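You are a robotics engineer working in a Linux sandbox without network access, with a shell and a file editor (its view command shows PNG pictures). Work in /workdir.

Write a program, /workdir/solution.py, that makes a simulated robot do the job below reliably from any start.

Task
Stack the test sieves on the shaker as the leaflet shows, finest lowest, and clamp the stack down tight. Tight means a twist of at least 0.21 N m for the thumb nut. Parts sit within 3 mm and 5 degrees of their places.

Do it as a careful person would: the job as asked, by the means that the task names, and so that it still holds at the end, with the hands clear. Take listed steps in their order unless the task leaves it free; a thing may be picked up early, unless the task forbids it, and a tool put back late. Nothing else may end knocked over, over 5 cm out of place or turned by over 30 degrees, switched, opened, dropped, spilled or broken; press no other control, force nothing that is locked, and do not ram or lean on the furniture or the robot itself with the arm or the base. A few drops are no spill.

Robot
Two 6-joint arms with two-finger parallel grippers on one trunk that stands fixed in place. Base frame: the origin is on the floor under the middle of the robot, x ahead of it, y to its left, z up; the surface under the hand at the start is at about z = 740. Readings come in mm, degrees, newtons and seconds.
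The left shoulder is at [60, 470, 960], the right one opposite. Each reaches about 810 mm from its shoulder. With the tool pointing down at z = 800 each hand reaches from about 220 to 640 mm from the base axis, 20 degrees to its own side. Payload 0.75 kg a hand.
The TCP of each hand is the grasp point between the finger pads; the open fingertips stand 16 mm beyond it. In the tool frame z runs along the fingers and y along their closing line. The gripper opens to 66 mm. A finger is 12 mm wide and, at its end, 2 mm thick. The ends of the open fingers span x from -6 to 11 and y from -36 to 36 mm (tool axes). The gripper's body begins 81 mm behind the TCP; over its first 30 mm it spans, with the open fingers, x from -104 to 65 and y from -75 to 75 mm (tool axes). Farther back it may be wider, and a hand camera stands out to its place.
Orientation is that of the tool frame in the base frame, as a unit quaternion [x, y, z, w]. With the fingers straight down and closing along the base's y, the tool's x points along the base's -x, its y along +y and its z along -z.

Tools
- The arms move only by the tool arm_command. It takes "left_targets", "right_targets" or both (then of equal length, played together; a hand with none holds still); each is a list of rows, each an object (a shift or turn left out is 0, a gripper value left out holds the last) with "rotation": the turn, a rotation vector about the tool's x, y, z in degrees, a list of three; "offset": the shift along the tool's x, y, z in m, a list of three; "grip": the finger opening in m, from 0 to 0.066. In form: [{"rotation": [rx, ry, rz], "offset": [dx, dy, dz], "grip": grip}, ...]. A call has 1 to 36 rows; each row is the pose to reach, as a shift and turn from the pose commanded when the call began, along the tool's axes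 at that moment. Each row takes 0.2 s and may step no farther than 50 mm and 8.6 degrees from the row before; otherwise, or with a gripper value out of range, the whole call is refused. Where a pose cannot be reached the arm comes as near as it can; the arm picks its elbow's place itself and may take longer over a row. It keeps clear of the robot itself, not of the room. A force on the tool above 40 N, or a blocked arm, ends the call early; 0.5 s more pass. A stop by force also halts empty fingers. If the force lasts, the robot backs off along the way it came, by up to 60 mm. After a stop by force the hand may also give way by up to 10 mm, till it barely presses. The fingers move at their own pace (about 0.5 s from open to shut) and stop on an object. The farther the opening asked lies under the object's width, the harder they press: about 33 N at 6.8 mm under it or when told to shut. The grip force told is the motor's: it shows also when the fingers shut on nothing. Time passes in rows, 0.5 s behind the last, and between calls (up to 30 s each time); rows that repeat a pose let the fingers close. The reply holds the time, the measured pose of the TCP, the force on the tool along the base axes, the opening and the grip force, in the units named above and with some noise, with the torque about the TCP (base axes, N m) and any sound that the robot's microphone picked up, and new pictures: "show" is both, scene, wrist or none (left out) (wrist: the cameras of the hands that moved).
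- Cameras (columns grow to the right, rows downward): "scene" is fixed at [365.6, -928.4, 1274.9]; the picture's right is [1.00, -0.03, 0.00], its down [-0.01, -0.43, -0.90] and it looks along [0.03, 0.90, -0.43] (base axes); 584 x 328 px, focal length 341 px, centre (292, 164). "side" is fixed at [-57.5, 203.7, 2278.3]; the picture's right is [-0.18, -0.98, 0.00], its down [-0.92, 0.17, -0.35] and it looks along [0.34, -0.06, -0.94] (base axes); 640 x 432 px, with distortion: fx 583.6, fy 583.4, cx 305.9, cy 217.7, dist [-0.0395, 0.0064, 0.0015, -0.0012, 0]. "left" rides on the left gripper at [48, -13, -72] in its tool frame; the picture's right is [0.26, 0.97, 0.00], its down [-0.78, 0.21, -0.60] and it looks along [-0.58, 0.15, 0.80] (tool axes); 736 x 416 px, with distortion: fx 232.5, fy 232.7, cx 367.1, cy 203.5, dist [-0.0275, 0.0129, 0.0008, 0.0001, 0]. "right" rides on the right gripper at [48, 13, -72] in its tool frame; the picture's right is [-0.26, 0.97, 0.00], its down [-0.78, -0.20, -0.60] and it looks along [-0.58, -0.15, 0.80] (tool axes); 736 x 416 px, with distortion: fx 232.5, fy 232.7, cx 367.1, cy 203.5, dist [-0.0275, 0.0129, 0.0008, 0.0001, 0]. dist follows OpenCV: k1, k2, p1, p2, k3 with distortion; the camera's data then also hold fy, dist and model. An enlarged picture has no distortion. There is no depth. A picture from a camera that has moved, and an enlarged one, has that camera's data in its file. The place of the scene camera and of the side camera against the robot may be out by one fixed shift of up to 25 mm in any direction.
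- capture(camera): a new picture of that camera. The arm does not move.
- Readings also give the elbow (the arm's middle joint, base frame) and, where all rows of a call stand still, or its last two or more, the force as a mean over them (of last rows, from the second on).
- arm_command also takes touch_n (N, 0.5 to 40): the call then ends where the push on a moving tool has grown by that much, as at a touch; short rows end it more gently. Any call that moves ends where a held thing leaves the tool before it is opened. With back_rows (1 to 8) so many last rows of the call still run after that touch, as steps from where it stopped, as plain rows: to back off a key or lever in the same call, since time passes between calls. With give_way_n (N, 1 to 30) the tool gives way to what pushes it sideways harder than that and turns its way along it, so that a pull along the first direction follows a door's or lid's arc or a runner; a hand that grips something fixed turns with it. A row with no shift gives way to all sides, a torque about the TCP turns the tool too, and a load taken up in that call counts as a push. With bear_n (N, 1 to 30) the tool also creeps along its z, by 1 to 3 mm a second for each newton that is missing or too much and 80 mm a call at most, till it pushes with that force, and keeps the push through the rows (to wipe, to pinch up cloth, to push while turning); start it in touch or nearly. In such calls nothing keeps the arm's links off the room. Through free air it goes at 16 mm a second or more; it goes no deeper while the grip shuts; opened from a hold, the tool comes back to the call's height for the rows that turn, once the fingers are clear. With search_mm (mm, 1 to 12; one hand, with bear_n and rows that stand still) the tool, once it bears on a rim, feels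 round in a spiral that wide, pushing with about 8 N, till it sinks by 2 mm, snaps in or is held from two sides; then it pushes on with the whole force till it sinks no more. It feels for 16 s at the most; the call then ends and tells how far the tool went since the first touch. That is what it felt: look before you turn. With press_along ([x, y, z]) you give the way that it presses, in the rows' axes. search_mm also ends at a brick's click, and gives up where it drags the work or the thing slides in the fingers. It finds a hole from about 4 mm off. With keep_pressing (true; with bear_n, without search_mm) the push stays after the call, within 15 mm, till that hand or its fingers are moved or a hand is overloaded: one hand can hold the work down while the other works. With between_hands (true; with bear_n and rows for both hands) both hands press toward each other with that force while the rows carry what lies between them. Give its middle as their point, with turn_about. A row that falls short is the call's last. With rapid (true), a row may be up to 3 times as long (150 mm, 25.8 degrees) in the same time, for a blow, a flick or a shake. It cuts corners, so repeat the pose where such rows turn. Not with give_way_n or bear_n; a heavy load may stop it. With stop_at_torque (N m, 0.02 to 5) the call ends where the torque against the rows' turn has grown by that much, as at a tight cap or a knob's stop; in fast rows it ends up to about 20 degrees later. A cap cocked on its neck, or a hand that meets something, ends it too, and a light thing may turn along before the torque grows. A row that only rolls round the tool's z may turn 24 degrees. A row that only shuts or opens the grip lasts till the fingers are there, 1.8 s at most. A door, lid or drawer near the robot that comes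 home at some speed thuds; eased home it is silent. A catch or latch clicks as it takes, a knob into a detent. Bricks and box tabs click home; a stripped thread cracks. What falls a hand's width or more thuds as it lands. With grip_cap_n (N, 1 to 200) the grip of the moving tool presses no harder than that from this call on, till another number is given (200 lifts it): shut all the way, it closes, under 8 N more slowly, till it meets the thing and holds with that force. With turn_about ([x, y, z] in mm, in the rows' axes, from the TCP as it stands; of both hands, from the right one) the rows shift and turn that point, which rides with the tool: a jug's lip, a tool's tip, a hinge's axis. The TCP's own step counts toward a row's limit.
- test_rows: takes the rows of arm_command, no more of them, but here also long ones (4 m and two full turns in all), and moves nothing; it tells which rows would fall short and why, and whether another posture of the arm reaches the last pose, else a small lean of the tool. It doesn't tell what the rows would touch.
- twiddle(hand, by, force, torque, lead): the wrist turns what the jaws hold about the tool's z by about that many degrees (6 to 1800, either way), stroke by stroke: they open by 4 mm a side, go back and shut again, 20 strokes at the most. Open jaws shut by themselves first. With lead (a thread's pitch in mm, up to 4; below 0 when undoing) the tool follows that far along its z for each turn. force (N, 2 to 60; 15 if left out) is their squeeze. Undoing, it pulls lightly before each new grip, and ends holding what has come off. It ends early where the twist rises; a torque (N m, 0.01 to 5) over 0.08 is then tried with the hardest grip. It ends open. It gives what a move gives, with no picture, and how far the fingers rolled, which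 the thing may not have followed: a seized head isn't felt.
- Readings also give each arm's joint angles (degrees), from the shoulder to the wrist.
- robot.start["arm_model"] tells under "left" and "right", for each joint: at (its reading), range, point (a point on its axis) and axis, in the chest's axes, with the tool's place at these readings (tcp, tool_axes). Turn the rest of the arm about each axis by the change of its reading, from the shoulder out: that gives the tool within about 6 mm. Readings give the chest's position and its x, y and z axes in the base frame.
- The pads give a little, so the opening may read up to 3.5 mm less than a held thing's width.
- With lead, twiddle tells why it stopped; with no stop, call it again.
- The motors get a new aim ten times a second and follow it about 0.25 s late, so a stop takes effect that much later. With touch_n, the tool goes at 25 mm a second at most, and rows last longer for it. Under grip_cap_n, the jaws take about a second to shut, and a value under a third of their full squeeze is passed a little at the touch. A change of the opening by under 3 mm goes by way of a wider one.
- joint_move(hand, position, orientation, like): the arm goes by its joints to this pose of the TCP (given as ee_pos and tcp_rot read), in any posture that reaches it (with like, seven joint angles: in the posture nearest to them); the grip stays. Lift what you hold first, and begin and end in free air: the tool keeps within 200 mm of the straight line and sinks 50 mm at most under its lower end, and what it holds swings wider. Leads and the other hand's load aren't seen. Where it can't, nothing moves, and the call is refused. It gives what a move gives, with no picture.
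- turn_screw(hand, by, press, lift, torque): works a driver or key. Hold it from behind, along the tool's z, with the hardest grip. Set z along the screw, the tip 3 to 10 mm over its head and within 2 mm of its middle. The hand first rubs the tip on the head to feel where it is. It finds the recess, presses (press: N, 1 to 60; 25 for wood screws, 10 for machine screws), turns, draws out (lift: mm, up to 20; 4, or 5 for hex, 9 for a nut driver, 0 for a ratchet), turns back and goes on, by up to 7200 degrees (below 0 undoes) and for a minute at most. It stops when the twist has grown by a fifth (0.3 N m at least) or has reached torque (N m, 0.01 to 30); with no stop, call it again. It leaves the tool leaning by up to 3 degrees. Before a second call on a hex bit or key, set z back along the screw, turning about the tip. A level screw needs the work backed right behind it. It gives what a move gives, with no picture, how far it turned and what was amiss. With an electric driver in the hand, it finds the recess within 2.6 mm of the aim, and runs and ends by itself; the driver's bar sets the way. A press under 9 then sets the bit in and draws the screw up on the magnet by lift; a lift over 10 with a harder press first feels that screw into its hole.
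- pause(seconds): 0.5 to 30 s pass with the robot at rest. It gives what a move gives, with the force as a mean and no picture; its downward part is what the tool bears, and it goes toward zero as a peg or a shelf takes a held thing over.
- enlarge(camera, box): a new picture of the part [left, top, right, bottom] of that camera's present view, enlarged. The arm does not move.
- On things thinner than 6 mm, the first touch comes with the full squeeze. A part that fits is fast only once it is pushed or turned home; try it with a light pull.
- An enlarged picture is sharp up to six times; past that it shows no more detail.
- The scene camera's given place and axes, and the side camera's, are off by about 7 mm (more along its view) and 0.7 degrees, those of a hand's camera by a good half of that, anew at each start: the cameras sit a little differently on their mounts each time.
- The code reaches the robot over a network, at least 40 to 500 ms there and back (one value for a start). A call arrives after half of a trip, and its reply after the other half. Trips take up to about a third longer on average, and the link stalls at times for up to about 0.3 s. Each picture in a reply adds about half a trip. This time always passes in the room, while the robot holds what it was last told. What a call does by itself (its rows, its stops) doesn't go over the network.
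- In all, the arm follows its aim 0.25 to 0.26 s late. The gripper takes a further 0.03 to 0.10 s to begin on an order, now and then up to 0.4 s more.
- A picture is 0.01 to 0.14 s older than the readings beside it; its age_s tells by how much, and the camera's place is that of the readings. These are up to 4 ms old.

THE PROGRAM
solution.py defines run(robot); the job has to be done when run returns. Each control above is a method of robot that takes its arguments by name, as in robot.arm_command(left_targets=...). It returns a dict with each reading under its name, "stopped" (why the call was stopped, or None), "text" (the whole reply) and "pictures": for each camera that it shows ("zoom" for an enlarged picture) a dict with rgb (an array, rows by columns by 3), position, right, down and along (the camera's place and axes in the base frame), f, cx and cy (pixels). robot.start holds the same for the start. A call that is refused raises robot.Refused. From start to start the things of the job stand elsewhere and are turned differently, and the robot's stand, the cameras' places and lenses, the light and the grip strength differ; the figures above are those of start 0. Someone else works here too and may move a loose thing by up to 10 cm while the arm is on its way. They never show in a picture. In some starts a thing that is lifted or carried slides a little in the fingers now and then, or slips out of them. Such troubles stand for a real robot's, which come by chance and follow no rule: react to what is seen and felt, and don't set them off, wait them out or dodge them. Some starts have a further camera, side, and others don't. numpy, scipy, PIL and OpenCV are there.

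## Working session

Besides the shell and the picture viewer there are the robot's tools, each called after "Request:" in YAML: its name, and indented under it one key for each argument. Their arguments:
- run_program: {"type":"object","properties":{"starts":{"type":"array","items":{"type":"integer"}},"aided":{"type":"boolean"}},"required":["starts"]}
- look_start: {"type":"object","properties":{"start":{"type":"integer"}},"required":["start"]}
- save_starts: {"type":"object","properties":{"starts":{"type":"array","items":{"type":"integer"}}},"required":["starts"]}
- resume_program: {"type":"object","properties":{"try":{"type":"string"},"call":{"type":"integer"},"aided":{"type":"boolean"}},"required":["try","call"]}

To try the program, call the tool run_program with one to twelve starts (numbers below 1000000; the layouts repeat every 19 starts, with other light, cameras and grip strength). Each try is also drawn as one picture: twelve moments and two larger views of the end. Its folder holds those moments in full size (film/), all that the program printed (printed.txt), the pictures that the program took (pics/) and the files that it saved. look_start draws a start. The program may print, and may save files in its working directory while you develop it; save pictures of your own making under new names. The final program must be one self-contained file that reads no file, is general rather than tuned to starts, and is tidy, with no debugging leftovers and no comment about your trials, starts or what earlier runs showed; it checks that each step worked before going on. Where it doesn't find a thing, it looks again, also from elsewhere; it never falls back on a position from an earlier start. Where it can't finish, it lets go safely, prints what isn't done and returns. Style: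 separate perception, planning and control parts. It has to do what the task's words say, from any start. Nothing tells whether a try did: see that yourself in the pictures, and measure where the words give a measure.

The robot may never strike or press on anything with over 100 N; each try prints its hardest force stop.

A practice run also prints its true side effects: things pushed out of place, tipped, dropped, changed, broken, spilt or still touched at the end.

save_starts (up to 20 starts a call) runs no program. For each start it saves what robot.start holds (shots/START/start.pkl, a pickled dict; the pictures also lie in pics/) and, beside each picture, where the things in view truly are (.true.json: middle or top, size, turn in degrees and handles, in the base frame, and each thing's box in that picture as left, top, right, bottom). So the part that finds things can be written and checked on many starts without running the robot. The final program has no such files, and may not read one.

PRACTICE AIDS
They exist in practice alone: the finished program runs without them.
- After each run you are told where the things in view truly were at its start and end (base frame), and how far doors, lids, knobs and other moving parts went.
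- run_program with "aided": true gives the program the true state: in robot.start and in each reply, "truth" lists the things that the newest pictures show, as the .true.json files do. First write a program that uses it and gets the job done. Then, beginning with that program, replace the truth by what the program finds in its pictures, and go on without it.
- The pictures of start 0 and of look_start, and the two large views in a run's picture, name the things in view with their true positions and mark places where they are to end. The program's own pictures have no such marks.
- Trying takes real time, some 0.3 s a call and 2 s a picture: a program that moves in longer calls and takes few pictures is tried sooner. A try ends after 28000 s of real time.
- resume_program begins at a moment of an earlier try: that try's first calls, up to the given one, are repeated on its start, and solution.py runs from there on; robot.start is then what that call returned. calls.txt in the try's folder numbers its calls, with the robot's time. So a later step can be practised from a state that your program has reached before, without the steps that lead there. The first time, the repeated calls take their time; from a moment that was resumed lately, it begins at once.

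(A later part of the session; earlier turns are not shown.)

```bash
cd /workdir; cat src/h_job.py
```

```text
# --------------------------------------------------------------------- job

class Job:
    STATIONS = [("left", 440, 110, 10), ("left", 335, 110, 0), ("left", 335, 480, 0), ("left", 440, 480, 10),
                ("right", 335, -290, 0), ("right", 440, -290, 10), ("right", 335, -110, 0), ("right", 410, -110, 10),
                ("left", 440, 300, 10), ("left", 335, 300, 0), ("right", 440, -470, 10), ("right", 335, -470, 0)]
    ROUNDS = [(-15, 0), (15, 16), (-40, 8)]
    SIDE = {"left": 1, "right": -1}
    ASIDE = [(0, 0), (0, 0), (0, 0), (-1, 0.6), (1, 0.6), (0, -1.2)]
    MISTURNS, DRIFTS, TIGHT = (3.3, 3.6, 4.0, 4.5), (2.2, 2.4, 2.6), 0.21

    def __init__(self, robot):
        start = robot.start
        self.robot = robot
        self.belief = Belief({hand: Chain(start["arm_model"][hand], start["chest position"]) for hand in HANDS},
                             {hand: inv(read_tool(start, hand)) @ read_camera(start["pictures"][hand]) for hand in HANDS}, SHAPES)
        self.bodies, self.scene, self.planner = self.belief.bodies, Scene(self.belief), Planner(self.belief)
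        self.shaker = self.bodies["shaker"]
        self.arms = {hand: Arm(robot, hand, self.belief) for hand in HANDS}
        self.eyes = Eyes(robot, self.arms)
        self.parked, self.tight, self.studs, self.rake_rest = set(), set(), {}, None

    # Moving

    def go(self, hand, goal, opening=None):
        """Takes one hand to a pose by a free way, after getting the other out of the way."""
        for other in set(HANDS) - {hand} - self.parked:
            self.park(other)
        self.parked.discard(hand)
        self.travel(self.arms[hand], goal, opening)

    def travel(self, arm, goal, opening=None):
        if not arm.aim_known:
            arm.reset_aim()
        with self.planner.minding(OTHER[arm.hand]):
            path = self.planner.route(arm.hand, goal, max(opening or 0, arm.opening))
        arm.follow(path, grip=opening)

    def park(self, hand):
        self.travel(self.arms[hand], shift(320, 430 * self.SIDE[hand], 1080) @ tool_down(0))
        self.parked.add(hand)

    # Looking

    def tour(self, stations):
        """Yields pictures of the table, taken from one station after another."""
        for (swing, farther), (hand, x, y, lean) in itertools.product(self.ROUNDS, stations):
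            pose = shift(x, y, 1060 - lean) @ tool_down(self.SIDE[hand] * swing * DEG, (lean + farther) * DEG)
            if self.planner.cost(hand, pose, 4, rises=(0,)) < math.inf:
                self.go(hand, pose, 4)
                yield self.eyes.picture(hand, Eyes.AHEAD)

    def search(self, body, least):
        """Looks for a part that has fallen, from the stations near by, and then from a second side."""
        if body.pose is not None or body.fell is None:
            return
        x, y = body.fell[:2, 3]
        rests = np.r_[self.scene.rests(body.shape, (x, y)), [body.fell]]
        for view in self.tour(sorted(self.STATIONS, key=lambda at: math.hypot(at[1] + 6 * at[3] - x, at[2] - y))[:4]):
            self.scene.track(view, self.shaker, 0.8, 0.2)
            if self.scene.find_fallen(view, body, rests, least):
                self.inspect(body, [self.belief.camera(view.hand)[:3, 3]])
                return

    def survey(self, wanted):
        """Looks over the table until these things are found."""
        for body in wanted:
            self.search(body, 0.63)
        views = self.tour(self.STATIONS)
        while any(body.pose is None for body in wanted) and (view := next(views, None)):
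            self.scene.sweep(view)
            self.read_labels(view)
            if self.shaker.pose is not None:
                self.planner.fence()
        for body in wanted:
            self.search(body, 0.53)
            if body.pose is None:
                raise Trouble(f"the {body.name} is not to be seen")

    def read_labels(self, view):
        for name in RINGS[1:]:
            body = self.bodies[name]
            if body.pose is not None and not (body.label_known or body.placed or body.holder) and self.scene.shown(view, body) > 0.8:
                self.scene.read_label(view, body)

    def inspect(self, body, eyes=()):
        """Takes a close look at a part, from another side than these eyes; returns the picture."""
        middle = body.pose[:3, 3]

        def dislike(eye):
            return sum(9 for other in eyes if abs(wrap(bearing(eye - middle) - bearing(other - middle))) < 28 * DEG)

        options = {hand: self.planner.viewpoint(hand, middle, 4, 18 * DEG, (160, 220, 300), dislike) for hand in HANDS}
        hand = min(HANDS, key=lambda hand: options[hand][0] + (hand in self.parked))
        if options[hand][1] is not None:
            self.go(hand, options[hand][1], 4)
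            view = self.eyes.on(hand, body)
            if body.placed:
                self.scene.track(view, self.shaker, 0.7, 0.04)
            self.find_again(view, body)
            return view

    def find_labels(self, body):
        """Looks at a sieve from up to three sides, to find its labels."""
        eyes = []
        while body.name in RINGS[1:] and not body.label_known and len(eyes) < 3 and (view := self.inspect(body, eyes)):
            eyes.append(self.belief.camera(view.hand)[:3, 3])
            self.scene.read_label(view, body)

    def misturn(self, body):
        """Looks how far a stacked sieve's labels are turned from the shaker's front and back."""
        body.label_known = False
        self.find_labels(body)
        return abs(wrap(heading(body.pose) - heading(self.shaker.pose), math.pi)) * body.label_known

    def watcher(self, arm, angle):
        """Brings the other hand to where it sees this one's load from the side, and returns it.

        It looks at about this angle to the holder's own view.
        """
        other, target = self.arms[OTHER[arm.hand]], self.belief.place(arm.load)[:3, 3]
        across = (turn_z(heading(arm.tool()) + angle))[:3, 1]
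        with self.planner.minding(arm.hand):
            _, tool = self.planner.viewpoint(other.hand, target, 66, 55 * DEG, (260, 330, 400),
                                             lambda eye: 4 * abs((eye - target) @ across / norm(eye - target)))
        if tool is None:
            raise Trouble(f"no view of the {arm.load.name} from the side")
        self.parked.discard(other.hand)
        self.travel(other, tool, 66)
        return other

    def find_again(self, view, body):
        """Tracks a part that should stand on the table, or gives it up for lost."""
        if not self.scene.track(view, body, 0.65):
            body.miss()
            if body.fell is None:
                self.scene.sweep(self.eyes.picture(view.hand))
            raise Trouble(f"the {body.name} is not where it was")

    def holds(self, arm, view):
        return arm.opening > arm.load.shape.width - 5 and self.scene.track_load(view, arm.load)

    def check_load(self, arm, view):
        if not self.holds(arm, view):
            raise Trouble(f"the {arm.load.name} is not in the hand")

    def track_stack(self, view):
        placed = sorted((body for body in self.belief.known() if body.placed), key=lambda body: body.pose[2, 3])
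        for body in [self.shaker] + placed[-3 if self.bodies["yoke"].placed else -2:]:
            self.scene.track(view, body, 0.7, 0.04 if body is self.shaker else 0.12)
        for y in (-Shaker.span, Shaker.span) if self.bodies["cover"].placed else ():
            self.scene.track(view, self.shaker, 0.7, 0.15, Stud(y))

    # Picking and placing

    def come_down(self, arm, goal, opening, look, spot=Fingers.pinch[:3, 3], heights=(45, 17)):
        """Brings the tool down to goal(), looking from two heights on the way; spot is the point that matters."""
        high, low = (shift(z=height) for height in heights)
        self.go(arm.hand, high @ goal(), opening)
        look()
        arm.dock(low @ goal(), spot, 0)
        look()
        arm.settle(low @ goal(), spot, 1.5, 3, 1.5 * DEG, 3)
        arm.sink(-arm.miss(goal(), spot)[2])

    def approach(self, body, grip, aside=np.zeros(3)):
        """Brings the open fingers round a part; a hook sets in aside from the part's middle."""
        arm, spin = self.arms[grip.hand], grip.spin - heading(body.pose)
        self.come_down(arm, lambda: shift(*aside) @ grip.spun(heading(body.pose) + spin).tool(body.pose), grip.shape.opening,
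                       lambda: self.find_again(self.eyes.on(arm.hand, body), body))

    def hold(self, arm, body, pose, doubt):
        """Notes that the fingers have closed on a part, which is now about at pose."""
        arm.load, body.placed, body.fell = body, False, None
        self.belief.assume(body, inv(arm.tool()) @ pose, doubt * np.array((1.2, 1.2, 0.8, 1.5, 1.5, 0.7)), arm.hand)

    def pick(self, body, grip, aside=np.zeros(3)):
        arm = self.arms[grip.hand]
        self.approach(body, grip, aside)
        arm.grip(0)
        drawn = aside + (grip.shape.pinch[0] - body.shape.pinch[0]) * toward(grip.spin)
        self.hold(arm, body, shift(*drawn) @ body.pose, 1 + norm(drawn) / 15)
        arm.lift(22)
        self.check_load(arm, self.eyes.on(arm.hand, body))
        body.sightings, body.misses = [], []

    def release(self, arm, rest, spread):
        """Opens the fingers and lifts them off the part, which should stay at rest."""
        body = arm.load
        arm.grip(body.shape.opening)
        arm.load = None
        self.belief.assume(body, rest, spread)
        arm.lift(30)
        return self.scene.track(self.eyes.on(arm.hand, body), body, 0.65)

    def leave(self, arm):
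        """Lets go of a part that stands on the table."""
        body, now = arm.load, self.belief.place(arm.load)
        if not self.release(arm, upright(*now[:2, 3], TABLE_Z + body.shape.height, heading(now)), (2, 2, 0.1, 0.1, 0.1, 1)):
            body.lose(now)

    def set_down(self, arm, spot):
        body = arm.load
        self.go(arm.hand, shift(z=25) @ spot @ inv(body.pose))
        self.check_load(arm, self.eyes.on(arm.hand, body))
        arm.dock(shift(z=8) @ spot @ inv(body.pose), body.pose[:3, 3], 0)
        arm.sink(self.belief.place(body)[2, 3] - spot[2, 3] + 2.5)
        if self.belief.place(body)[2, 3] > spot[2, 3] + 4.5:
            self.planner.shun(arm.hand, arm.tool())
            raise Trouble(f"something lies under the {body.name}")
        self.leave(arm)

    def recover(self):
        """Gets both hands empty."""
        for arm in self.arms.values():
            body = arm.load
            if not arm.aim_known and arm.shut:
                arm.reset_aim()
            if body and not self.holds(arm, self.eyes.on(arm.hand, body)):
                body.lose(self.belief.place(body))
                arm.load = None
            if arm.load and self.rake_rest:
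                self.lay_rake_down(arm)
            elif arm.load:
                arm.lift(body.shape.entry + 10)
                self.set_down(arm, self.planner.resting_place(arm.hand, body))
            elif arm.shut:
                arm.grip(min(arm.opening + 18, 66))
                arm.lift(30)
        self.rake_rest = None

    def seat(self, body, yaw=0.0):
        """Where a part belongs, a nut before it is turned down; yaw counts from the shaker's x."""
        if body.name in NUTS:
            return self.shaker.pose @ upright(0, self.studs[body.name], Shaker.tip + Nut.height - Nut.entry, yaw)
        order = STACK + ("yoke",)
        below = [self.bodies[name] for name in order[:order.index(body.name)]]
        height = Shaker.ring + sum(part.shape.pitch for part in below + [body])
        off = np.zeros(2)
        if below and body.name in STACK:
            off = (inv(self.shaker.pose) @ below[-1].pose)[:2, 3]
            off *= max(0, 1 - 0.4 / (norm(off) + 1e-9))
        return self.shaker.pose @ upright(*off, height, yaw)

    def look_at_load(self, arm, watcher):
        view = self.eyes.on(arm.hand, arm.load)
        self.check_load(arm, view)
        self.track_stack(view)
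        if watcher:
            view = self.eyes.on(watcher.hand, arm.load)
            self.track_stack(view)
            self.scene.track(view, arm.load, 0.7)

    def line_up(self, arm, watcher, goal):
        """Brings the held part to goal(), looking and correcting, and tells whether it got there."""
        body = arm.load
        for _ in range(5):
            self.look_at_load(arm, watcher)
            tool, spot = goal() @ inv(body.pose), carry(body.pose, np.array([0, 0, -body.shape.height]))
            if arm.chain.room(self.belief.posture_for(arm.hand, tool)) < 0:
                raise Trouble(f"the {body.name} does not reach its place as it lies in the fingers")
            close = arm.near(tool, spot, 2.5, 4, 2 * DEG)
            if not arm.near(tool, spot, 5, 8, 4 * DEG):
                arm.dock(shift(z=2) @ tool, spot, 0)
            elif arm.settle(tool, spot, 0.65, 1.8, 1.0 * DEG) and close:
                break
        return arm.near(tool, spot, 2.5, 4, 2 * DEG)

    def jolt(self):
        """Notes that the stacked rings may be pushed about: each has some play in the one below."""
        for count, name in enumerate(STACK, 1):
            if self.bodies[name].placed:
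                self.belief.loosen(self.bodies[name], (0.2 * count, 0.2 * count, 0, 0, 0, 0))

    def lower(self, arm, goal):
        """Lowers the held part, first only a little way in, and tells whether it got down into its seat."""
        body = arm.load

        def height():
            return self.belief.place(body)[2, 3] - goal[2, 3]

        if body.name in STACK:
            self.jolt()
        arm.sink(height() - body.shape.entry + 3.5)
        if height() > body.shape.entry - 1.7 and body.name not in STACK:
            arm.feel_down()
        for push, enough in body.shape.pushes:
            if height() > body.shape.entry - 1.2:
                break
            if height() + push > 1.5:
                arm.sink(height() + push)
            if height() < enough:
                return True
        arm.lift(goal[2, 3] + body.shape.entry + 9 - (self.belief.tool(arm.hand, arm.plan) @ body.pose)[2, 3])
        return False

    def centre(self, arm, goal):
        """Draws the held ring, and those below it, to the shaker's axis, and keeps it down."""
        for _ in range(4):
            off = (inv(self.shaker.pose) @ self.belief.place(arm.load))[:2, 3]
            height = self.belief.place(arm.load)[2, 3] - goal[2, 3]
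            if norm(off) < 1.0 and height < 2.6:
                break
            way = -self.shaker.pose[:3, :2] @ off * min(1, 1.5 / norm(off)) - (0, 0, max(0, height - 0.5))
            arm.step_to(self.belief.posture_for(arm.hand, shift(*way) @ self.belief.tool(arm.hand, arm.plan)))

    def insert(self, arm, yaw):
        """Brings the held part into its seat, and sees that it stays there."""
        body, watcher = arm.load, None
        entry = body.shape.entry

        def goal(rise):
            return shift(z=rise) @ self.seat(body, yaw)

        self.go(arm.hand, goal(entry + 20) @ inv(body.pose))
        if body.name not in STACK:
            self.look_at_load(arm, self.watcher(arm, 0))
        for attempt, aside in enumerate(self.ASIDE):
            if body.name not in STACK or attempt > 1:
                watcher = self.watcher(arm, (attempt + 1) * 90 * DEG)
            if self.line_up(arm, watcher, lambda: shift(*aside) @ goal(entry + 2.5)) and self.lower(arm, goal(0)):
                break
        else:
            self.planner.shun(arm.hand, arm.tool())
            raise Trouble(f"the {body.name} does not go in")
        if body.name in STACK[1:]:
            self.centre(arm, goal(0))
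        seen = self.release(arm, goal(0), body.shape.settling)
        off = inv(goal(0)) @ body.pose
        if not seen or abs(off[2, 3]) > 1.8 or off[2, 3] + body.shape.radius * math.sin(tilt(off)) > 3.4:
            self.planner.shun(arm.hand, arm.tool())
            body.lose(body.pose)
            raise Trouble(f"the {body.name} does not sit in its place")
        self.belief.assume(body, goal(0) @ upright(*off[:2, 3], 0, heading(off)), (0.25, 0.25, 0.1, 0.1, 0.1, 0.3))
        body.placed = True

    def take(self, body, end, endings):
        """Gets a part into a hand with one of the grips that work at the pose end, by way of stopovers if need be.

        Returns the arm, and the part's heading when it is there.
        """
        for _ in range(4):
            self.survey([body])
            self.find_labels(body)
            move = self.planner.move(body, end, endings)
            if not move:
                self.fetch(body)
                continue
            arm, yaw = self.arms[move.grip.hand], heading(body.pose) + move.turn
            self.pick(body, move.grip)
            if move.spot is None:
                return arm, yaw
            self.set_down(arm, move.spot @ turn_z(yaw))
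        raise Trouble(f"the {body.name} does not get to its place")

    def stack(self, body):
        """Puts a part in its place, and a sieve once more if its labels do not face as in the leaflet."""
        for limit in self.MISTURNS:
            body.unseat()
            seat = self.seat(body, 90 * DEG if body.name == "yoke" else 0)
            arm, yaw = self.take(body, seat, self.planner.seat_grips(body, seat))
            self.insert(arm, yaw - heading(self.shaker.pose))
            if self.misturn(body) < limit * DEG:
                return

    def unstack(self, body):
        """Takes the top part off the shaker and puts it on the table."""
        body.unseat()
        if body.fell is not None:
            self.survey([body])
            grips = self.planner.seat_grips(body, body.pose)
            if not grips:
                raise Trouble(f"the {body.name} cannot be taken off")
            self.pick(body, grips[0][1])
            self.recover()

    def drift(self):
        """Looks from both sides how far the top of the stack stands off the shaker's axis."""
        cover, sieve = self.bodies["cover"], self.bodies[RINGS[-1]]
        self.belief.loosen(cover, (2.5, 2.5, 0, 0, 0, 0))
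        self.belief.loosen(sieve, (2.5, 2.5, 0, 0, 0, 0))
        for hand in HANDS:
            _, tool = self.planner.viewpoint(hand, cover.pose[:3, 3], 66, 55 * DEG, (210, 260, 330), lambda eye: 0)
            if tool is not None:
                self.go(hand, tool, 66)
                self.track_stack(self.eyes.on(hand, cover, self.bodies["yoke"]))
        under = upright(*cover.pose[:2, 3], sieve.pose[2, 3], heading(sieve.pose))
        self.belief.assume(sieve, under, (0.6, 0.6, 0.1, 0.1, 0.1, 0.3))
        return norm((inv(self.shaker.pose) @ cover.pose)[:2, 3])

    # Fetching from behind the shaker

    def move_away(self, body):
        """Takes a part to a free place at the front, and tells whether an ordinary grip could."""
        move = self.planner.removal(body)
        if move:
            yaw = heading(body.pose) + move.turn
            self.pick(body, move.grip)
            self.set_down(self.arms[move.grip.hand], move.spot @ turn_z(yaw))
        return bool(move)

    def hook_out(self, body):
        """Takes a far ring to a free place near by, and tells whether a finger could hook it."""
        grip, aside = self.planner.hooking(body) if body.name in RINGS else (None, None)
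        if grip:
            body.label_known = False
            self.pick(body, grip, aside)
            self.set_down(self.arms[grip.hand], self.planner.resting_place(grip.hand, body))
        return bool(grip)

    def pivot(self, arm, angle, lean):
        """Swings the held yoke between the fingers, about its tip, which rests on the table."""
        yoke, tool = arm.load, self.belief.tool(arm.hand, arm.plan)
        arc = Rake.arc(tool, tool @ yoke.pose, angle, lean)
        arm.follow([self.belief.posture_for(arm.hand, pose) for pose in arc[1:]], 12.0)
        yoke.pose = inv(arc[-1]) @ Rake.stood(tool @ yoke.pose, angle)
        self.belief.loosen(yoke, (2, 0.5, 2, 1.5, 3, 1), Fingers.pinch)

    def take_rake(self, yoke):
        """Takes the yoke by one end with a light grip, stands it up and then holds it fast."""
        grip = self.planner.rake_grip(yoke)
        arm, lean = self.arms[grip.hand], Rake.raised_lean - grip.lean
        self.belief.respin(yoke, grip.spin - heading(yoke.pose))
        self.approach(yoke, grip)
        self.rake_rest = yoke.pose, lean
        try:
            arm.grip(0, grip_cap_n=Rake.light_grip)
            self.hold(arm, yoke, yoke.pose, 1)
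            self.pivot(arm, Rake.raised, lean)
        finally:
            arm.grip(0, grip_cap_n=200)
        arm.lift(22)
        self.check_load(arm, self.eyes.on(arm.hand, yoke))
        return arm

    def lay_rake_down(self, arm):
        yoke, (rest, lean) = arm.load, self.rake_rest
        self.go(arm.hand, shift(z=25) @ Rake.stood(rest, Rake.raised) @ inv(yoke.pose))
        arm.lift(-25)
        self.pivot(arm, -Rake.raised, -lean)
        self.rake_rest = None
        self.leave(arm)

    def rake_out(self, body):
        """Draws a part out from behind the shaker with the yoke, pull by pull."""
        yoke = self.bodies["yoke"]
        self.survey([yoke, body])
        arm = self.take_rake(yoke)

        def look():
            view = self.eyes.on(arm.hand, yoke, body)
            self.check_load(arm, view)
            if self.scene.shown(view, body) > 0.6:
                self.find_again(view, body)

        for _ in range(8):
            angles, way = self.planner.raking(yoke, body)
            self.come_down(arm, lambda: Rake.behind(body, *angles) @ inv(yoke.pose), None, look,
                           carry(yoke.pose, Rake.tip), (36, 22))
            arm.slide(way * (1 + Rake.slack / norm(way)), 8.0)
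            arm.slide(-way * Rake.slack / norm(way) + (0, 0, 24), 12.0)
            self.belief.assume(body, shift(*way) @ body.pose, (18, 18, 0.1, 0.1, 0.1, 1))
            body.label_known = False
            look()
            if self.planner.handy(body, 1.5 * Planner.ROOMY):
                break
        self.lay_rake_down(arm)
        self.inspect(body)

    def fetch(self, body):
        """Brings a part that is hard to reach nearer, in the plainest way that will do."""
        for _ in range(3):
            self.survey([body])
            if self.move_away(body) or self.hook_out(body):
                return
            if body.name == "yoke" or self.bodies["yoke"].placed:
                break
            self.rake_out(body)
        raise Trouble(f"the {body.name} does not come within reach")

    def prepare(self, body, *means):
        """Uses the first of these means that works on a part that the stack, or the yoke on it, would cut off."""
        def step():
            self.survey([body])
            return self.planner.handy(body) or any(way(body) for way in means)

        with suppress(Trouble):
            self.persist(step, tries=4)

    # Screwing

    def gap_under(self, arm, nut):
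        """Looks how far a nut on its stud still is above the yoke."""
        self.belief.loosen(nut, (0, 0, 1.2, 0, 0, 0))
        view = self.eyes.on(arm.hand, nut)
        self.track_stack(view)
        return (inv(self.shaker.pose) @ nut.pose)[2, 3] - Nut.height - Shaker.shoulder - Yoke.height

    def swing(self, arm, nut, grips, press=0.0, **options):
        """Takes the hand round a nut's axis through these grips."""
        arm.follow([self.belief.posture_for(arm.hand, shift(z=-press) @ grip.tool(nut.pose)) for grip in grips],
                   swing=8 * DEG, **options)

    def stroke(self, arm, nut, sweep, press):
        """Grips the nut, turns it on and goes back; tells whether it turned freely all the way."""
        arm.settle(sweep[0].tool(nut.pose), Fingers.pinch[:3, 3], 2.5, 2.5, 2 * DEG, 2)
        arm.grip(0)
        try:
            self.swing(arm, nut, sweep[1:], press, stop_at_torque=0.3)
        except Stopped:
            arm.grip(Nut.opening)
            arm.reset_aim()
            spin = heading(arm.tool() @ turn_y(math.pi))
            self.swing(arm, nut, [grip for grip in sweep[::-1] if grip.spin > spin] or sweep[:1])
            return False
        arm.grip(Nut.opening)
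        nut.pose = shift(z=-Nut.lead * (sweep[0].spin - sweep[-1].spin) / (2 * math.pi)) @ nut.pose
        self.swing(arm, nut, sweep[-2::-1])
        return True

    def tighten(self, arm, nut, sweep):
        """Turns the nut on in small steps, and tells what twist it bore beyond the joints' friction."""
        start = max(1, len(sweep) // 2 - 3)
        self.swing(arm, nut, sweep[1:start + 1])
        friction, twists = arm.wrench[5], [0.0]
        arm.grip(0)
        for spin in np.arange(sweep[start].spin, max(sweep[-1].spin, sweep[start].spin - 55 * DEG), -3 * DEG)[1:]:
            self.swing(arm, nut, [sweep[0].spun(spin)])
            twists.append(arm.wrench[5] - friction)
            if min(twists[-2:]) > 2 * self.TIGHT:
                break
        arm.grip(Nut.opening)
        self.swing(arm, nut, [grip for grip in sweep[::-1] if grip.spin > spin])
        return sorted(twists)[-2]

    def screw(self, nut):
        """Runs a nut down its stud, stroke by stroke, and tightens it.

        A twist that is only a little over the one asked for has to be felt twice.
        """
        sweep = self.planner.sweep(nut)
        arm, twists = self.arms[sweep[0].hand], [0.0]
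        self.go(arm.hand, shift(z=25) @ sweep[0].tool(nut.pose), Nut.opening)
        gap = self.gap_under(arm, nut)
        arm.dock(sweep[0].tool(nut.pose), Fingers.pinch[:3, 3], 0)
        for _ in range(24):
            strokes = math.ceil(min(1.2, max(gap, 0.1) / Nut.lead) * 2 * math.pi / (sweep[0].spin - sweep[-1].spin))
            free = all(self.stroke(arm, nut, sweep, 2.0 if gap > 5 else 0.0) for _ in range(strokes))
            before, gap = gap, self.gap_under(arm, nut)
            if gap < 1.5 and (not free or gap > before - 0.15):
                twists.append(self.tighten(arm, nut, sweep))
                if twists[-1] > 1.45 * self.TIGHT or min(twists[-2:]) > 1.15 * self.TIGHT:
                    return arm.lift(35)
        raise Trouble(f"the {nut.name} does not get tight")

    # The whole job

    def persist(self, step, *arguments, tries=8):
        """Does a step, and after trouble clears up and does it again."""
        for tries_left in reversed(range(tries)):
            try:
                self.recover()
                return step(*arguments)
            except (Trouble, self.robot.Refused, np.linalg.LinAlgError) as trouble:
                if not tries_left:
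                    raise Trouble(str(trouble)) from trouble

    def begin(self):
        for hand in HANDS:
            self.scene.track_fingers(self.eyes.lenses[hand])
        self.persist(self.survey, self.bodies.values(), tries=2)
        for name in STACK + NUTS:
            self.prepare(self.bodies[name], self.move_away, self.hook_out)

    def build(self):
        for name in STACK:
            self.persist(self.stack, self.bodies[name])

    def bridge(self):
        """Puts the yoke on. If the stack then leans, takes the yoke off again and sets the cover anew."""
        cover, yoke = self.bodies["cover"], self.bodies["yoke"]
        for name in NUTS:
            self.prepare(self.bodies[name], self.fetch)
        self.persist(self.stack, yoke)
        for limit in self.DRIFTS:
            if self.persist(self.drift) < limit:
                return
            self.persist(self.unstack, yoke)
            self.persist(self.stack, cover)
            self.persist(self.stack, yoke)

    def clamp(self):
        nuts = sorted((self.bodies[name] for name in NUTS), key=lambda nut: 0 if nut.pose is None else nut.pose[1, 3])
        self.studs = {nuts[0].name: -Shaker.span, nuts[1].name: Shaker.span}
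        for nut in nuts:
            self.persist(self.stack, nut)
            self.persist(self.screw, nut)
            self.tight.add(nut.name)

    def undone(self):
        return ([f"{name} not in place" for name in STACK + ("yoke",) + NUTS if not self.bodies[name].placed]
                + [f"{name} not tight" for name in NUTS if name not in self.tight])

    def run(self):
        try:
            self.begin()
            self.build()
            self.bridge()
            self.clamp()
            print("The sieves are stacked and clamped.")
        except Trouble as trouble:
            print(f"Not finished: {trouble}. Left: {', '.join(self.undone())}.")
        for hand in HANDS:
            try:
                self.persist(self.park, hand, tries=3)
            except Trouble as trouble:
                print(f"The {hand} hand is not clear: {trouble}.")


def run(robot):
    Job(robot).run()
```

```bash
cd /workdir; cat src/e_scene.py; cat dev/spy.py
```

```text
RINGS = ("pan", "purple", "blue", "green", "yellow", "orange", "red", "black")
HUES = {"purple": 268, "blue": 214, "green": 135, "yellow": 47, "orange": 24, "red": 2}
STACK = RINGS + ("cover",)
NUTS = ("first nut", "second nut")
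SHAPES = {"shaker": Shaker(), "pan": Pan(), **{name: Sieve() for name in RINGS[1:]},
          "cover": Cover(), "yoke": Yoke(), **{name: Nut() for name in NUTS}}


class Scene:
    """Finds the things in pictures and keeps the belief about them up to date."""
    CORNER, CELLS, CELL = np.array([200.0, -680.0]), (330, 760), 2.0
    ON_TABLE, FALLEN = (40, 40, 0.1, 0.1, 0.1, 4), (5, 5, 5, 7, 7, 4)
    STEADY, SLID = (0.5, 0.3, 0.5, 0.7, 1.2, 0.7), (3, 0.6, 3.5, 3, 12, 4)

    def __init__(self, belief):
        self.belief, self.bodies = belief, belief.bodies

    def screens(self, view, body=None):
        camera = self.belief.camera(view.hand)
        found = [(other.shape.solids, inv(self.belief.place(other)) @ camera, -1.0)
                 for other in self.belief.known() if other is not body]
        return found + [(Fingers(opening).solids, inv(self.belief.tool(hand)) @ camera, 1.0)
                        for hand, opening in self.belief.openings.items()]

    def match(self, view, body, within=None, detail=None):
        """Fits a body, or a detail of it, in a picture; within says how many mm off its line of sight it may lie."""
        pose, motion = self.belief.sight(view.hand, body)
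        cov = motion @ self.belief.cov @ motion.T
        if within:
            ray = inv(pose)[:3, 3] / norm(pose[:3, 3])
            across = np.c_[np.eye(3) - np.outer(ray, ray), np.zeros((3, 3))]
            cov = cov - cov @ across.T @ np.linalg.solve(across @ cov @ across.T + within ** 2 * np.eye(3), across @ cov)
        return Match(view, detail or body.shape, pose, cov, [] if body.slot is None else self.screens(view, body))

    def track(self, view, body, support=0.6, share=0.25, detail=None):
        match = self.match(view, body, detail=detail)
        found = match.support >= support and match.share >= share
        if found:
            self.belief.absorb(view.hand, body, match)
            body.quality = max(body.quality, match.score * match.share)
        return found

    def track_load(self, view, body):
        """Tracks a held part, which lies about as before or has slid in the fingers. A ring swings about the pinch."""
        def pinched():
            return bearing((inv(body.pose) @ Fingers.pinch)[:, 3])

        before, fits, spot = self.belief.cov.copy(), [], pinched()
        for spread, handicap in ((self.STEADY, 0), (self.SLID, 0.02)):
            self.belief.cov = before.copy()
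            self.belief.loosen(body, spread, Fingers.pinch)
            match = self.match(view, body)
            fits.append((match.score - handicap, self.belief.cov))
        self.belief.cov = max(fits, key=lambda fit: fit[0])[1]
        found = self.track(view, body, 0.65, 0.12)
        if body.name in RINGS:
            self.belief.respin(body, pinched() - spot)
        return found

    def track_fingers(self, view):
        fingers = Body("fingers", Fingers(view.opening), None)
        fingers.pose, fingers.holder = np.eye(4), view.hand
        return self.track(view, fingers, 0.8)

    def shown(self, view, body):
        """The share of a body's outline that a picture should show."""
        points = carry(self.belief.sight(view.hand, body)[0], body.shape.stencil[::4, :3])
        return (view.contains(points) & unscreened(points, self.screens(view, body))).mean()

    def candidates(self, view, shape, count):
        """The places on the table where the shape's outline best fits the picture, as seen from above."""
        top = TABLE_Z + shape.height
        cells = np.stack(np.indices(self.CELLS), -1) * self.CELL + self.CORNER
        points = carry(inv(self.belief.camera(view.hand)),
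                       np.dstack([cells, np.full(self.CELLS, top + shape.stencil[0, 2])]))
        steep = self.belief.camera(view.hand)[2, 3] - top > 0.3 * norm(points, axis=2)
        valid = cv2.erode((view.contains(points) & steep).astype(np.uint8), np.ones((5, 5)))
        field = cv2.GaussianBlur(edge_field(sample(view.tone, view.project(points))) * valid[..., None], (0, 0), 1.0)
        half = int(shape.radius / self.CELL) + 2
        yaws = np.arange(0, shape.period, 4 * DEG) if shape.period else [0.0]
        best, best_yaw = np.zeros(self.CELLS), np.zeros(self.CELLS)
        for yaw in yaws:
            spots = np.rint(carry(turn_z(yaw), shape.stencil[:, :3])[:, :2] / self.CELL).astype(int) + half
            along = carry(turn_z(yaw), shape.stencil[:, 3:])
            kernel = np.zeros((2 * half + 1, 2 * half + 1, 2), np.float32)
            np.add.at(kernel, tuple(spots.T), doubled(along[:, :2] * (1, -1)) / len(spots))
            fit = sum(cv2.filter2D(field[..., i], -1, kernel[..., i], borderType=cv2.BORDER_CONSTANT) for i in (0, 1))
            best_yaw[fit > best] = yaw
            best = np.maximum(best, fit)
        peaks = np.argwhere((best == maximum_filter(best, 15)) & (best > 0.3))
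        peaks = sorted(map(tuple, peaks), key=lambda cell: -best[cell])
        poses = [upright(*cells[cell], top, best_yaw[cell]) for cell in peaks]
        return [pose for pose in poses if not self.taken(pose, shape)][:count]

    def taken(self, pose, shape):
        """Whether a known thing stands where this one would."""
        girth = shape.half_width if isinstance(shape, Yoke) else min(shape.radius, 60)
        points = pose[None, :3, 3] + np.array([[0, 0, 0], [0, 0, -8], [0, 0, -16]])
        return any(distance_to(solid, carry(inv(other.pose), points)).min() < 0.6 * girth
                   for other in self.belief.known() if other.holder is None for solid in other.shape.solids)

    def colours(self, view, match, points):
        """The colours at these points of a matched body, over the colour of the table around it."""
        eye, shape = inv(match.pose)[:3, 3], match.shape
        around = np.vstack([circle(shape.radius + gap, -shape.height, 40) for gap in (14, 24)])[:, :3]
        around = around[~hidden_by(shape.solids[0], around, eye, 3)]
        found = []
        for group in (points, around):
            group = carry(match.pose, group)
            group = group[view.contains(group, 1) & unscreened(group, match.screens)]
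            if not len(group):
                return np.zeros((1, 3))
            found.append(sample(view.rgb, view.project(group)[None])[0].astype(float))
        table = found[1][found[1].sum(1) >= np.median(found[1].sum(1))]
        return found[0] / np.maximum(np.median(table, 0), 1)

    def paint(self, view, match):
        """Hue, saturation and lightness of a matched body."""
        eye, shape = inv(match.pose)[:3, 3], match.shape
        if isinstance(shape, Sieve):
            spots = np.vstack([circle(37.25, 0, 40), facing(circle(shape.radius, -9, 60), eye),
                               seen_into(circle(shape.bore, -8, 60), eye, shape.bore - 0.5)])
        elif isinstance(shape, Yoke):
            spots = outline(65, 6, 0, 5)
        else:
            spots = circle(0.7 * shape.radius, shape.stencil[0, 2], 40)
        colours = self.colours(view, match, spots[:, :3])
        chroma = np.ptp(colours, axis=1) / (colours.max(1) + 0.05)
        vivid = np.median(colours[chroma >= np.median(chroma)], 0)
        hue, saturation, _ = cv2.cvtColor(vivid.astype(np.float32)[None, None], cv2.COLOR_RGB2HSV)[0, 0]
        return hue, saturation, np.percentile(colours.mean(1), 30)

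    def trial(self, view, name, pose, spread=ON_TABLE):
        """Fits the named body at a candidate place, without changing the belief."""
        body = self.bodies[name]
        kept = body.pose, body.holder, self.belief.cov.copy()
        self.belief.assume(body, pose, spread)
        match = self.match(view, body, 9 if isinstance(body.shape, (Sieve, Cover, Nut)) else 4)
        body.pose, body.holder, self.belief.cov = kept
        return match

    def adopt(self, view, name, pose, match, spread=ON_TABLE):
        body = self.bodies[name]
        self.belief.assume(body, pose, spread)
        self.belief.absorb(view.hand, body, match)
        body.label_known, body.quality = False, match.score * match.share

    def find_shaker(self, view):
        for pose in self.candidates(view, SHAPES["shaker"], 3):
            pose = upright(*pose[:3, 3], wrap(heading(pose), math.pi))
            match = self.trial(view, "shaker", pose)
            if match.support > 0.8 and match.share > 0.3:
                self.adopt(view, "shaker", pose, match)
                return True
        return False

    def ring_name(self, view, match):
        hue, saturation, lightness = self.paint(view, match)
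        if saturation > 0.28:
            return min(HUES, key=lambda name: abs(wrap(hue - HUES[name], 360)))
        return "black" if lightness < 0.29 else "pan"

    def brassy(self, view, match):
        hue, saturation, lightness = self.paint(view, match)
        return 25 < hue < 70 and saturation > 0.15 or lightness > 1.1 and match.score > 0.7

    def clutter(self, view, match):
        """The share of a body's surroundings that is not plain table."""
        eye, shape = inv(match.pose)[:3, 3], match.shape
        around = np.vstack([circle(shape.radius + gap, -shape.height, 60) for gap in (14, 24)])[:, :3]
        points = carry(match.pose, around[~hidden_by(shape.solids[0], around, eye, 10)])
        points = points[view.contains(points) & unscreened(points, match.screens)]
        return (norm(sample(view.field(1.0), view.project(points)[None]), axis=2) > 0.45).mean() if len(points) else 1.0

    def identify(self, view, kind, pose):
        """The name, pose and match of what lies at a candidate place, if it is one of the parts."""
        poses = {name: upright(*pose[:2, 3], TABLE_Z + SHAPES[name].height, heading(pose)) for name in SHAPES}
        match = self.trial(view, kind, poses[kind])
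        if match.share < 0.6 or kind != "yoke" and self.clutter(view, match) > 0.3:
            return None
        if self.taken(self.belief.camera(view.hand) @ match.pose, match.shape):
            return None
        name = kind
        if kind == "black" and match.score > 0.3:
            name = self.ring_name(view, match)
            if name == "pan":
                rivals = {rival: self.trial(view, rival, poses[rival]) for rival in ("pan", "cover")}
                name = max(rivals, key=lambda rival: rivals[rival].score)
                match = rivals[name]
        elif kind in NUTS:
            if not self.brassy(view, match):
                return None
            name = next((nut for nut in NUTS if self.bodies[nut].pose is None), None)
        least = 0.48 if name in STACK else 0.6
        return (name, poses[name], match) if name and match.score > least else None

    def sweep(self, view):
        """Checks the parts that a picture should show on the table, and looks in it for the missing ones."""
        shaker = self.bodies["shaker"]
        if shaker.pose is None:
            if not self.find_shaker(view):
                return
        elif self.shown(view, shaker) > 0.3:
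            self.track(view, shaker, 0.8, 0.2)
        eye = self.belief.camera(view.hand)[:2, 3]
        for body in sorted(self.belief.known(), key=lambda body: norm(body.pose[:2, 3] - eye)):
            if body is not shaker and not body.placed and not body.holder and self.shown(view, body) > 0.8:
                if not self.track(view, body, 0.65):
                    body.pose = None
        for kind, names in (("black", STACK), (NUTS[0], NUTS), ("yoke", ("yoke",))):
            if any(self.bodies[name].pose is None or self.bodies[name].quality < 0.5 for name in names):
                for pose in self.candidates(view, SHAPES[kind], len(names) + 3):
                    found = not self.taken(pose, SHAPES[kind]) and self.identify(view, kind, pose)
                    if found and self.outdoes(self.bodies[found[0]], found[2]):
                        self.adopt(view, *found)

    @staticmethod
    def outdoes(body, match):
        return body.pose is None or not body.placed and not body.holder and match.score * match.share > body.quality + 0.05

    def relief(self, places):
        """The height of the table, or of what stands on it, at these places."""
        heights = np.full(len(places), TABLE_Z)
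        for body in sorted((body for body in self.belief.known() if not body.holder), key=lambda body: body.pose[2, 3]):
            local = carry(inv(body.pose), np.c_[places, heights])[:, :2]
            for solid in body.shape.solids:
                top = -solid[solid[:, 2].argmax(), 3]
                inside = distance_to(solid, np.c_[local, np.full(len(local), top - 0.1)]) < 0
                hollow = Sieve.floor[1] * (norm(local, axis=1) < Sieve.floor[0]) if body.name in RINGS else 0
                heights = np.where(inside, np.maximum(heights, body.pose[2, 3] + top + hollow), heights)
        return heights

    def rests(self, shape, centre, reach=200.0, step=4.0):
        """The poses in which a part can come to rest round a place: at each spot, those in which it lies lowest."""
        half = reach + shape.radius
        axis = np.arange(-half, half + 1, 2.0)
        grid = np.stack(np.meshgrid(axis, axis), -1)
        relief = self.relief(grid.reshape(-1, 2) + centre).reshape(grid.shape[:2]).astype(np.float32)
        spots = np.array(list(itertools.product(np.arange(-reach, reach + 1, step), repeat=2)))
        if shape.period:
            families = [[turn_z(yaw * DEG) @ turn_y(pitch * DEG) for pitch in range(-42, 43, 7)] for yaw in range(0, 180, 5)]
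        else:
            families = [[turn_z(side) @ turn_y(pitch * DEG) @ turn_z(-side) for pitch in range(0, 71, 10)
                         for side in np.linspace(0, 2 * math.pi, 1 + round(32 * math.sin(pitch * DEG)), endpoint=False)]]
        poses = []
        for family in families:
            attitudes = np.array([attitude @ shift(z=shape.height / 2) for attitude in family])
            hulls = [carry(attitude, shape.hull) for attitude in attitudes]
            heights = np.array([(sample(relief, (spots[:, None] + hull[:, :2] + half) / 2) - hull[:, 2]).max(1) for hull in hulls])
            which, where = np.nonzero(heights < heights.min(0) + 2.5)
            poses.append(attitudes[which])
            poses[-1][:, :3, 3] += np.c_[spots[where] + centre, heights[which, where]]
        return np.concatenate(poses)

    def find_fallen(self, view, body, rests, least):
        """Looks in a picture for a part that lies in about one of these poses, and fits with at least this score."""
        marks = body.shape.stencil[::len(body.shape.stencil) // 36]
        marks = np.c_[np.r_[marks[:, :3], marks[:, :3] + marks[:, 3:]], np.ones(2 * len(marks))]
        eye = self.belief.camera(view.hand)
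        camera, sight = inv(eye), eye[:3, 3] - rests[:, :3, 3]
        rests = rests[view.contains(carry(camera, rests[:, :3, 3])) & ((sight * rests[:, :3, 2]).sum(1) > 0.45 * norm(sight, axis=1))]
        fits = np.zeros(len(rests))
        for i in range(0, len(rests), 5000):
            pixels, ahead = np.split(view.project((camera @ rests[i:i + 5000] @ marks.T).transpose(0, 2, 1)[..., :3]), 2, 1)
            normals = (ahead - pixels).reshape(-1, 2)[:, ::-1] * (1, -1)
            normals = doubled(normals / (norm(normals, axis=1, keepdims=True) + 1e-9)).reshape(pixels.shape)
            fits[i:i + 5000] = (sample(view.field(2.5), pixels) * normals).sum(2).mean(1)
        found = []
        for _ in range(min(len(rests), 14)):
            pose = rests[fits.argmax()]
            fits[(norm(rests[:, :3, 3] - pose[:3, 3], axis=1) < 14) & (rests[:, :3, 2] @ pose[:3, 2] > 0.94)] = -np.inf
            match = self.trial(view, body.name, pose, self.FALLEN)
            score = match.score - sum(0.07 for place in body.sightings if norm(place - carry(eye, match.pose[:3, 3])) < 15)
            if match.share > 0.55 and score > least and self.could_be(view, body, match):
                found.append((score * min(match.share, 0.8), pose, match))
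        if found:
            self.adopt(view, body.name, *max(found, key=lambda fit: fit[0])[1:], self.FALLEN)
            body.sightings.append(body.pose[:3, 3])
        return bool(found)

    def could_be(self, view, body, match):
        """Whether a match has this part's colour, and is not another part over again."""
        pose = self.belief.camera(view.hand) @ match.pose
        middle = carry(pose, np.array([0, 0, -body.shape.height / 2]))
        if any(norm(carry(other.pose, np.array([0, 0, -other.shape.height / 2])) - middle) < 11
               and (other.name in NUTS) == (body.name in NUTS) for other in self.belief.known() if not other.holder):
            return False
        if body.name in NUTS:
            return self.brassy(view, match)
        return body.name not in RINGS or self.ring_name(view, match) == body.name

    def read_label(self, view, body):
        """Turns a sieve's frame so that its x runs through the two labels: whiter than the wall above and below them."""
        pose = self.belief.sight(view.hand, body)[0]
        wall = circle(body.shape.radius, -9, 360)[:, :3]
        sight, points = inv(pose)[:3, 3] - wall, carry(pose, wall)
        seen = (sight[:, :2] * wall[:, :2]).sum(1) > 0.25 * body.shape.radius * norm(sight, axis=1)
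        wall = wall[seen & view.contains(points) & unscreened(points, self.screens(view, body))]
        if len(wall) < 50:
            return
        rows = np.stack([carry(pose @ shift(z=z), wall) for z in np.arange(-7.5, 8)])
        colours = np.log(sample(view.rgb, view.project(rows)) + 5.0)
        white = colours.min(2) - (0.8 * colours.max(2) if body.name in HUES else 0)
        white = white[4:-4].max(0) - np.maximum(white[:2].mean(0), white[-2:].mean(0))
        yaws = np.arange(0, 180, 0.5) * DEG
        masks = np.clip((body.shape.label - abs(wrap(np.arctan2(wall[:, 1], wall[:, 0]) - yaws[:, None], math.pi))) / DEG + 0.5, 0, 1)
        offsets = masks - masks.mean(1, keepdims=True)
        fits = offsets @ white / (norm(offsets, axis=1) * norm(white - white.mean()) + 1e-9)
        best = fits.argmax()
        if fits[best] > 0.8 and masks[best].sum() > 15 and offsets[best] @ white > 0.15 * offsets[best] @ offsets[best]:
            self.belief.respin(body, yaws[best])
            body.label_known = True

# ---- development harness
import pickle, time, traceback, os, sys
np.set_printoptions(precision=2, suppress=True, linewidth=200)
LOG = open('log.txt', 'w'); G = dict(calls=0, view=None, n=0, job=None, t=0.0, truth=None, moves=[])
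def log(*a): print('[%d %.0fs]' % (G['calls'], G['t']), *a, file=LOG, flush=True)
def sixs(T): s = to_step(T); return np.r_[s[:3], s[3:] / DEG]
class Spy:
    def __init__(self, robot): self.r = robot; self.start = robot.start; self.Refused = robot.Refused
    def __getattr__(self, name):
        f = getattr(self.r, name)
        def call(**k):
            try: r = f(**k)
            except self.Refused as e: log('REFUSED', name, e); raise
            G['calls'] += 1; G['t'] = r.get('time', G['t']); G['last'] = r
            if r.get('truth'): G['truth'] = r['truth']
            if name not in ('capture', 'enlarge'):
                G['moves'].append((G['calls'], name, k, {a: b for a, b in r.items() if a not in ('pictures', 'truth')}))
                extra = [l for l in r['text'].splitlines() if not l.startswith(('time', 'left_', 'right_', 'chest', 'left joints allow', 'right joints allow'))]
                if r.get('stopped') or extra: log('   REPLY', name, r.get('stopped'), extra)
            return r
        return call
def state(job):
    B = job.belief
    return dict(errors={h: B.errors[h].copy() for h in HANDS}, postures=dict(B.postures), openings=dict(B.openings), cov=B.cov.copy(), mounts=B.mounts,
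                chains={h: dict(B.chains[h].__dict__) for h in HANDS},
                bodies={n: {k: v for k, v in b.__dict__.items() if k != 'shape'} for n, b in B.bodies.items()},
                arms={h: {k: (v.name if k == 'load' and v else v) for k, v in a.__dict__.items() if k not in ('robot', 'belief', 'chain')} for h, a in job.arms.items()},
                job={k: v for k, v in job.__dict__.items() if isinstance(v, (set, dict, list, int, float, tuple)) and k not in ('bodies', 'arms')}, calls=G['calls'])
def flush_view():
    v = G['view']
    if v is None: return
    im = np.ascontiguousarray(((v.rgb[:, :, ::-1] / 255.) ** .7 * 255).astype(np.uint8))
    for P, col in v.marks:
        for u in v.project(P):
            if abs(u).max() < 1e4: x, y = int(round(u[0])), int(round(u[1])); cv2.rectangle(im, (x, y), (x + 1, y), col, -1)
    cv2.putText(im, str(v.n), (4, 16), 0, .6, (0, 255, 255), 2)
    cv2.imwrite('o%03d.jpg' % v.n, im); G['view'] = None
def hook(cls, name):
    def deco(f):
        old = getattr(cls, name); setattr(cls, name, lambda self, *a, **k: f(old, self, *a, **k))
    return deco
@hook(Eyes, 'picture')
def _(old, self, hand, box=None):
    flush_view(); v = old(self, hand, box); G['n'] += 1; v.n = G['n']; v.marks = []; G['view'] = v
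    pickle.dump(dict(hand=hand, png=cv2.imencode('.png', v.rgb)[1], f=v.focal, c=v.centre, dist=v.dist, opening=v.opening, state=state(G['job']), truth=G['truth']), open('s%03d.pkl' % v.n, 'wb'))
    log('  look', v.n, hand, None if box is None else np.round(box)); return v
@hook(Scene, 'match')
def _(old, self, view, body, *a, **k):
    m = old(self, view, body, *a, **k); G['m'] = m; return m
@hook(Scene, 'track')
def _(old, self, view, body, *a, **k):
    ok = old(self, view, body, *a, **k); m = G['m']; sh = m.share
    log('    track', body.name if m.shape is body.shape else 'stud', 'OK' if ok else 'FAIL', 'sup %.2f sh %.2f sc %.2f' % (m.support, sh, m.score), sixs(inv(m.expected) @ m.pose))
    if hasattr(view, 'marks') and np.isfinite(m.score): view.marks.append((carry(m.pose, m._visible(m.pose)[:, :3]), (0, 255, 0) if ok else (0, 0, 255)))
    return ok
@hook(Scene, 'adopt')
def _(old, self, view, name, pose, m, *a):
    old(self, view, name, pose, m, *a); log('    adopt', name, self.bodies[name].pose[:3, 3], 'sc %.2f' % m.score)
    if hasattr(view, 'marks'): view.marks.append((carry(m.pose, m._visible(m.pose)[:, :3]), (255, 255, 0)))
D6 = np.array([1, 1, 1, DEG, DEG, DEG])
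@hook(Arm, 'dock')
def _(old, self, goal, spot, angle):
    m0 = self.miss(goal, spot); old(self, goal, spot, angle); log('  dock', m0 / D6, '->', self.miss(goal, spot) / D6)
@hook(Planner, 'move')
def _(old, self, body, *a):
    t = time.process_time(); m = old(self, body, *a)
    if not m: return log('NOMOVE', body.name)
    g = m.grip
    log('MOVE', body.name, 'label' if body.label_known else '', g.hand, 'twist %.0f lean %.0f spin %.0f turn %.0f cost %.1f' % (g.twist / DEG, g.lean / DEG, g.spin / DEG, wrap(m.turn) / DEG, m.cost), None if m.spot is None else m.spot[:2, 3], '%.1fs' % (time.process_time() - t)); return m
@hook(Arm, 'sink')
def _(old, self, depth, *a, **k):
    spot = np.array([3, 0, 9.]) if self.load is None else carry(self.load.pose, np.array([0, 0, -self.load.shape.height])); goal = shift(z=-depth) @ self.tool()
    old(self, depth, *a, **k); log('  sink %.1f' % depth, self.miss(goal, spot) / D6, 'F', self.wrench, 'w', self.opening)
@hook(Arm, 'feel_down')
def _(old, self):
    a = self.tool(); old(self); log('  FEEL', (self.tool() - a)[:3, 3])
@hook(Job, 'lower')
def _(old, self, arm, goal):
    ok = old(self, arm, goal); log(' LOWER', arm.load.name, ok); return ok
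@hook(Job, 'release')
def _(old, self, arm, rest, spread):
    body = arm.load; log(' release', body.name, sixs(inv(rest) @ self.belief.place(body))); ok = old(self, arm, rest, spread); log(' rests', ok, sixs(inv(rest) @ body.pose)); return ok
for _n in ('pick', 'insert', 'set_down', 'inspect', 'survey', 'park', 'stack', 'screw', 'tighten', 'watcher', 'move_away', 'hook_out', 'rake_out'):
    def _h(old, self, *a, _n=_n, **k):
        if _n in ('stack', 'screw', 'hook_out', 'rake_out'): pickle.dump(state(self), open('mark_%s%d.pkl' % (_n, G['calls']), 'wb'))
        if _n not in ('survey', 'inspect'): log(' ' + _n, *[getattr(x, 'name', getattr(x, 'hand', x if isinstance(x, str) else '')) for x in a])
        r = old(self, *a, **k)
        if _n == 'tighten': log(' TWIST', r)
        return r
    hook(Job, _n)(_h)
@hook(Job, 'persist')
def _(old, self, step, *a, **k):
    def logged(*a):
        try: return step(*a)
        except Exception as e: log('TROUBLE', repr(e)); raise
    return old(self, logged, *a, **k)
@hook(Job, 'recover')
def _(old, self):
    try: old(self)
    except Exception as e: log('TROUBLE in recover', repr(e)); raise
@hook(Job, 'centre')
def _(old, self, arm, goal):
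    off = lambda: (inv(self.shaker.pose) @ self.belief.place(arm.load))[:3, 3] - (0, 0, goal[2, 3] - self.shaker.pose[2, 3])
    a, n = off(), G['calls']; old(self, arm, goal); log(' CENTRE', a, '->', off(), G['calls'] - n)
@hook(Job, 'misturn')
def _(old, self, body):
    n = G['n']; r = old(self, body)
    if body.name in RINGS[1:]: log(' MISTURN', body.name, body.label_known, '%.1f' % (wrap(heading(body.pose) - heading(self.shaker.pose), math.pi) / DEG), 'looks', G['n'] - n)
    return r
@hook(Job, 'drift')
def _(old, self):
    r = old(self); log(' DRIFT %.1f' % r, (inv(self.shaker.pose) @ self.bodies['cover'].pose)[:2, 3]); return r
@hook(Scene, 'find_fallen')
def _(old, self, view, body, rests, least):
    r = old(self, view, body, rests, least)
    if r: log(' FALLEN', body.name, carry(body.pose, np.array([0, 0, -body.shape.height / 2])), 'tilt %.0f' % (tilt(body.pose) / DEG), least)
    return r
@hook(Planner, 'hooking')
def _(old, self, body, *a):
    g, p = r = old(self, body, *a); log('HOOK', body.name, g and (g.hand, 'lean %.0f spin %.0f' % (g.lean / DEG, g.spin / DEG)), p); return r
@hook(Planner, 'raking')
def _(old, self, yoke, body):
    t = time.process_time(); r = old(self, yoke, body); log('DRAG', body.pose[:3, 3], np.array(r[0]) / DEG, r[1], 'held', (inv(Fingers.pinch) @ yoke.pose)[:3, 0], (inv(yoke.pose) @ Fingers.pinch)[:3, 3], '%.1fs' % (time.process_time() - t)); return r
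@hook(Arm, 'slide')
def _(old, self, way, stride):
    goal = shift(*way) @ self.tool(); old(self, way, stride)
    if norm(way[:2]) > 1: log('  SLIDE', way, self.miss(goal, np.array([3, 0, 9.])) / D6, self.wrench)
@hook(Job, 'gap_under')
def _(old, self, arm, nut):
    g = old(self, arm, nut); log(' GAP %.2f' % g, sixs(inv(self.seat(nut)) @ nut.pose)); return g
@hook(Job, 'swing')
def _(old, self, arm, nut, grips, *a, **k):
    old(self, arm, nut, grips, *a, **k); log('  swing %.0f lean %.0f' % (grips[-1].spin / DEG, grips[-1].lean / DEG), arm.miss(grips[-1].tool(nut.pose), Fingers.pinch[:3, 3]) / D6, arm.wrench, arm.opening)
@hook(Job, '__init__')
def _(old, self, robot):
    G['job'] = self; old(self, robot)
def restore(job, S):
    B = job.belief; B.errors = S['errors']; B.postures = S['postures']; B.openings = S.get('openings', B.openings); B.cov = S['cov']; B.mounts = S['mounts']
    for n, d in S['bodies'].items(): B.bodies[n].__dict__.update(d)
    for h, d in S['arms'].items():
        job.arms[h].__dict__.update(d); job.arms[h].load = B.bodies[d['load']] if d['load'] else None
    job.__dict__.update(S['job']); G['calls'] = S['calls']
    if job.shaker.pose is not None: job.planner.fence()
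def resumed(robot, folder, mark):
    robot.start = pickle.load(open(folder + '/start.pkl', 'rb')); job = Job(robot); restore(job, pickle.load(open('%s/mark_%s.pkl' % (folder, mark), 'rb'))); return job
_run = run; main = _run
def run(robot):
    spy = Spy(robot); t = time.process_time()
    try: main(spy)
    except Exception: log(traceback.format_exc()); print(traceback.format_exc()[-600:])
    finally:
        flush_view(); pickle.dump(G['moves'], open('moves.pkl', 'wb')); pickle.dump(spy.start, open('start.pkl', 'wb')); log('END cpu %.0f' % (time.process_time() - t))
        if G['job']: pickle.dump(state(G['job']), open('mark_end.pkl', 'wb'))
```

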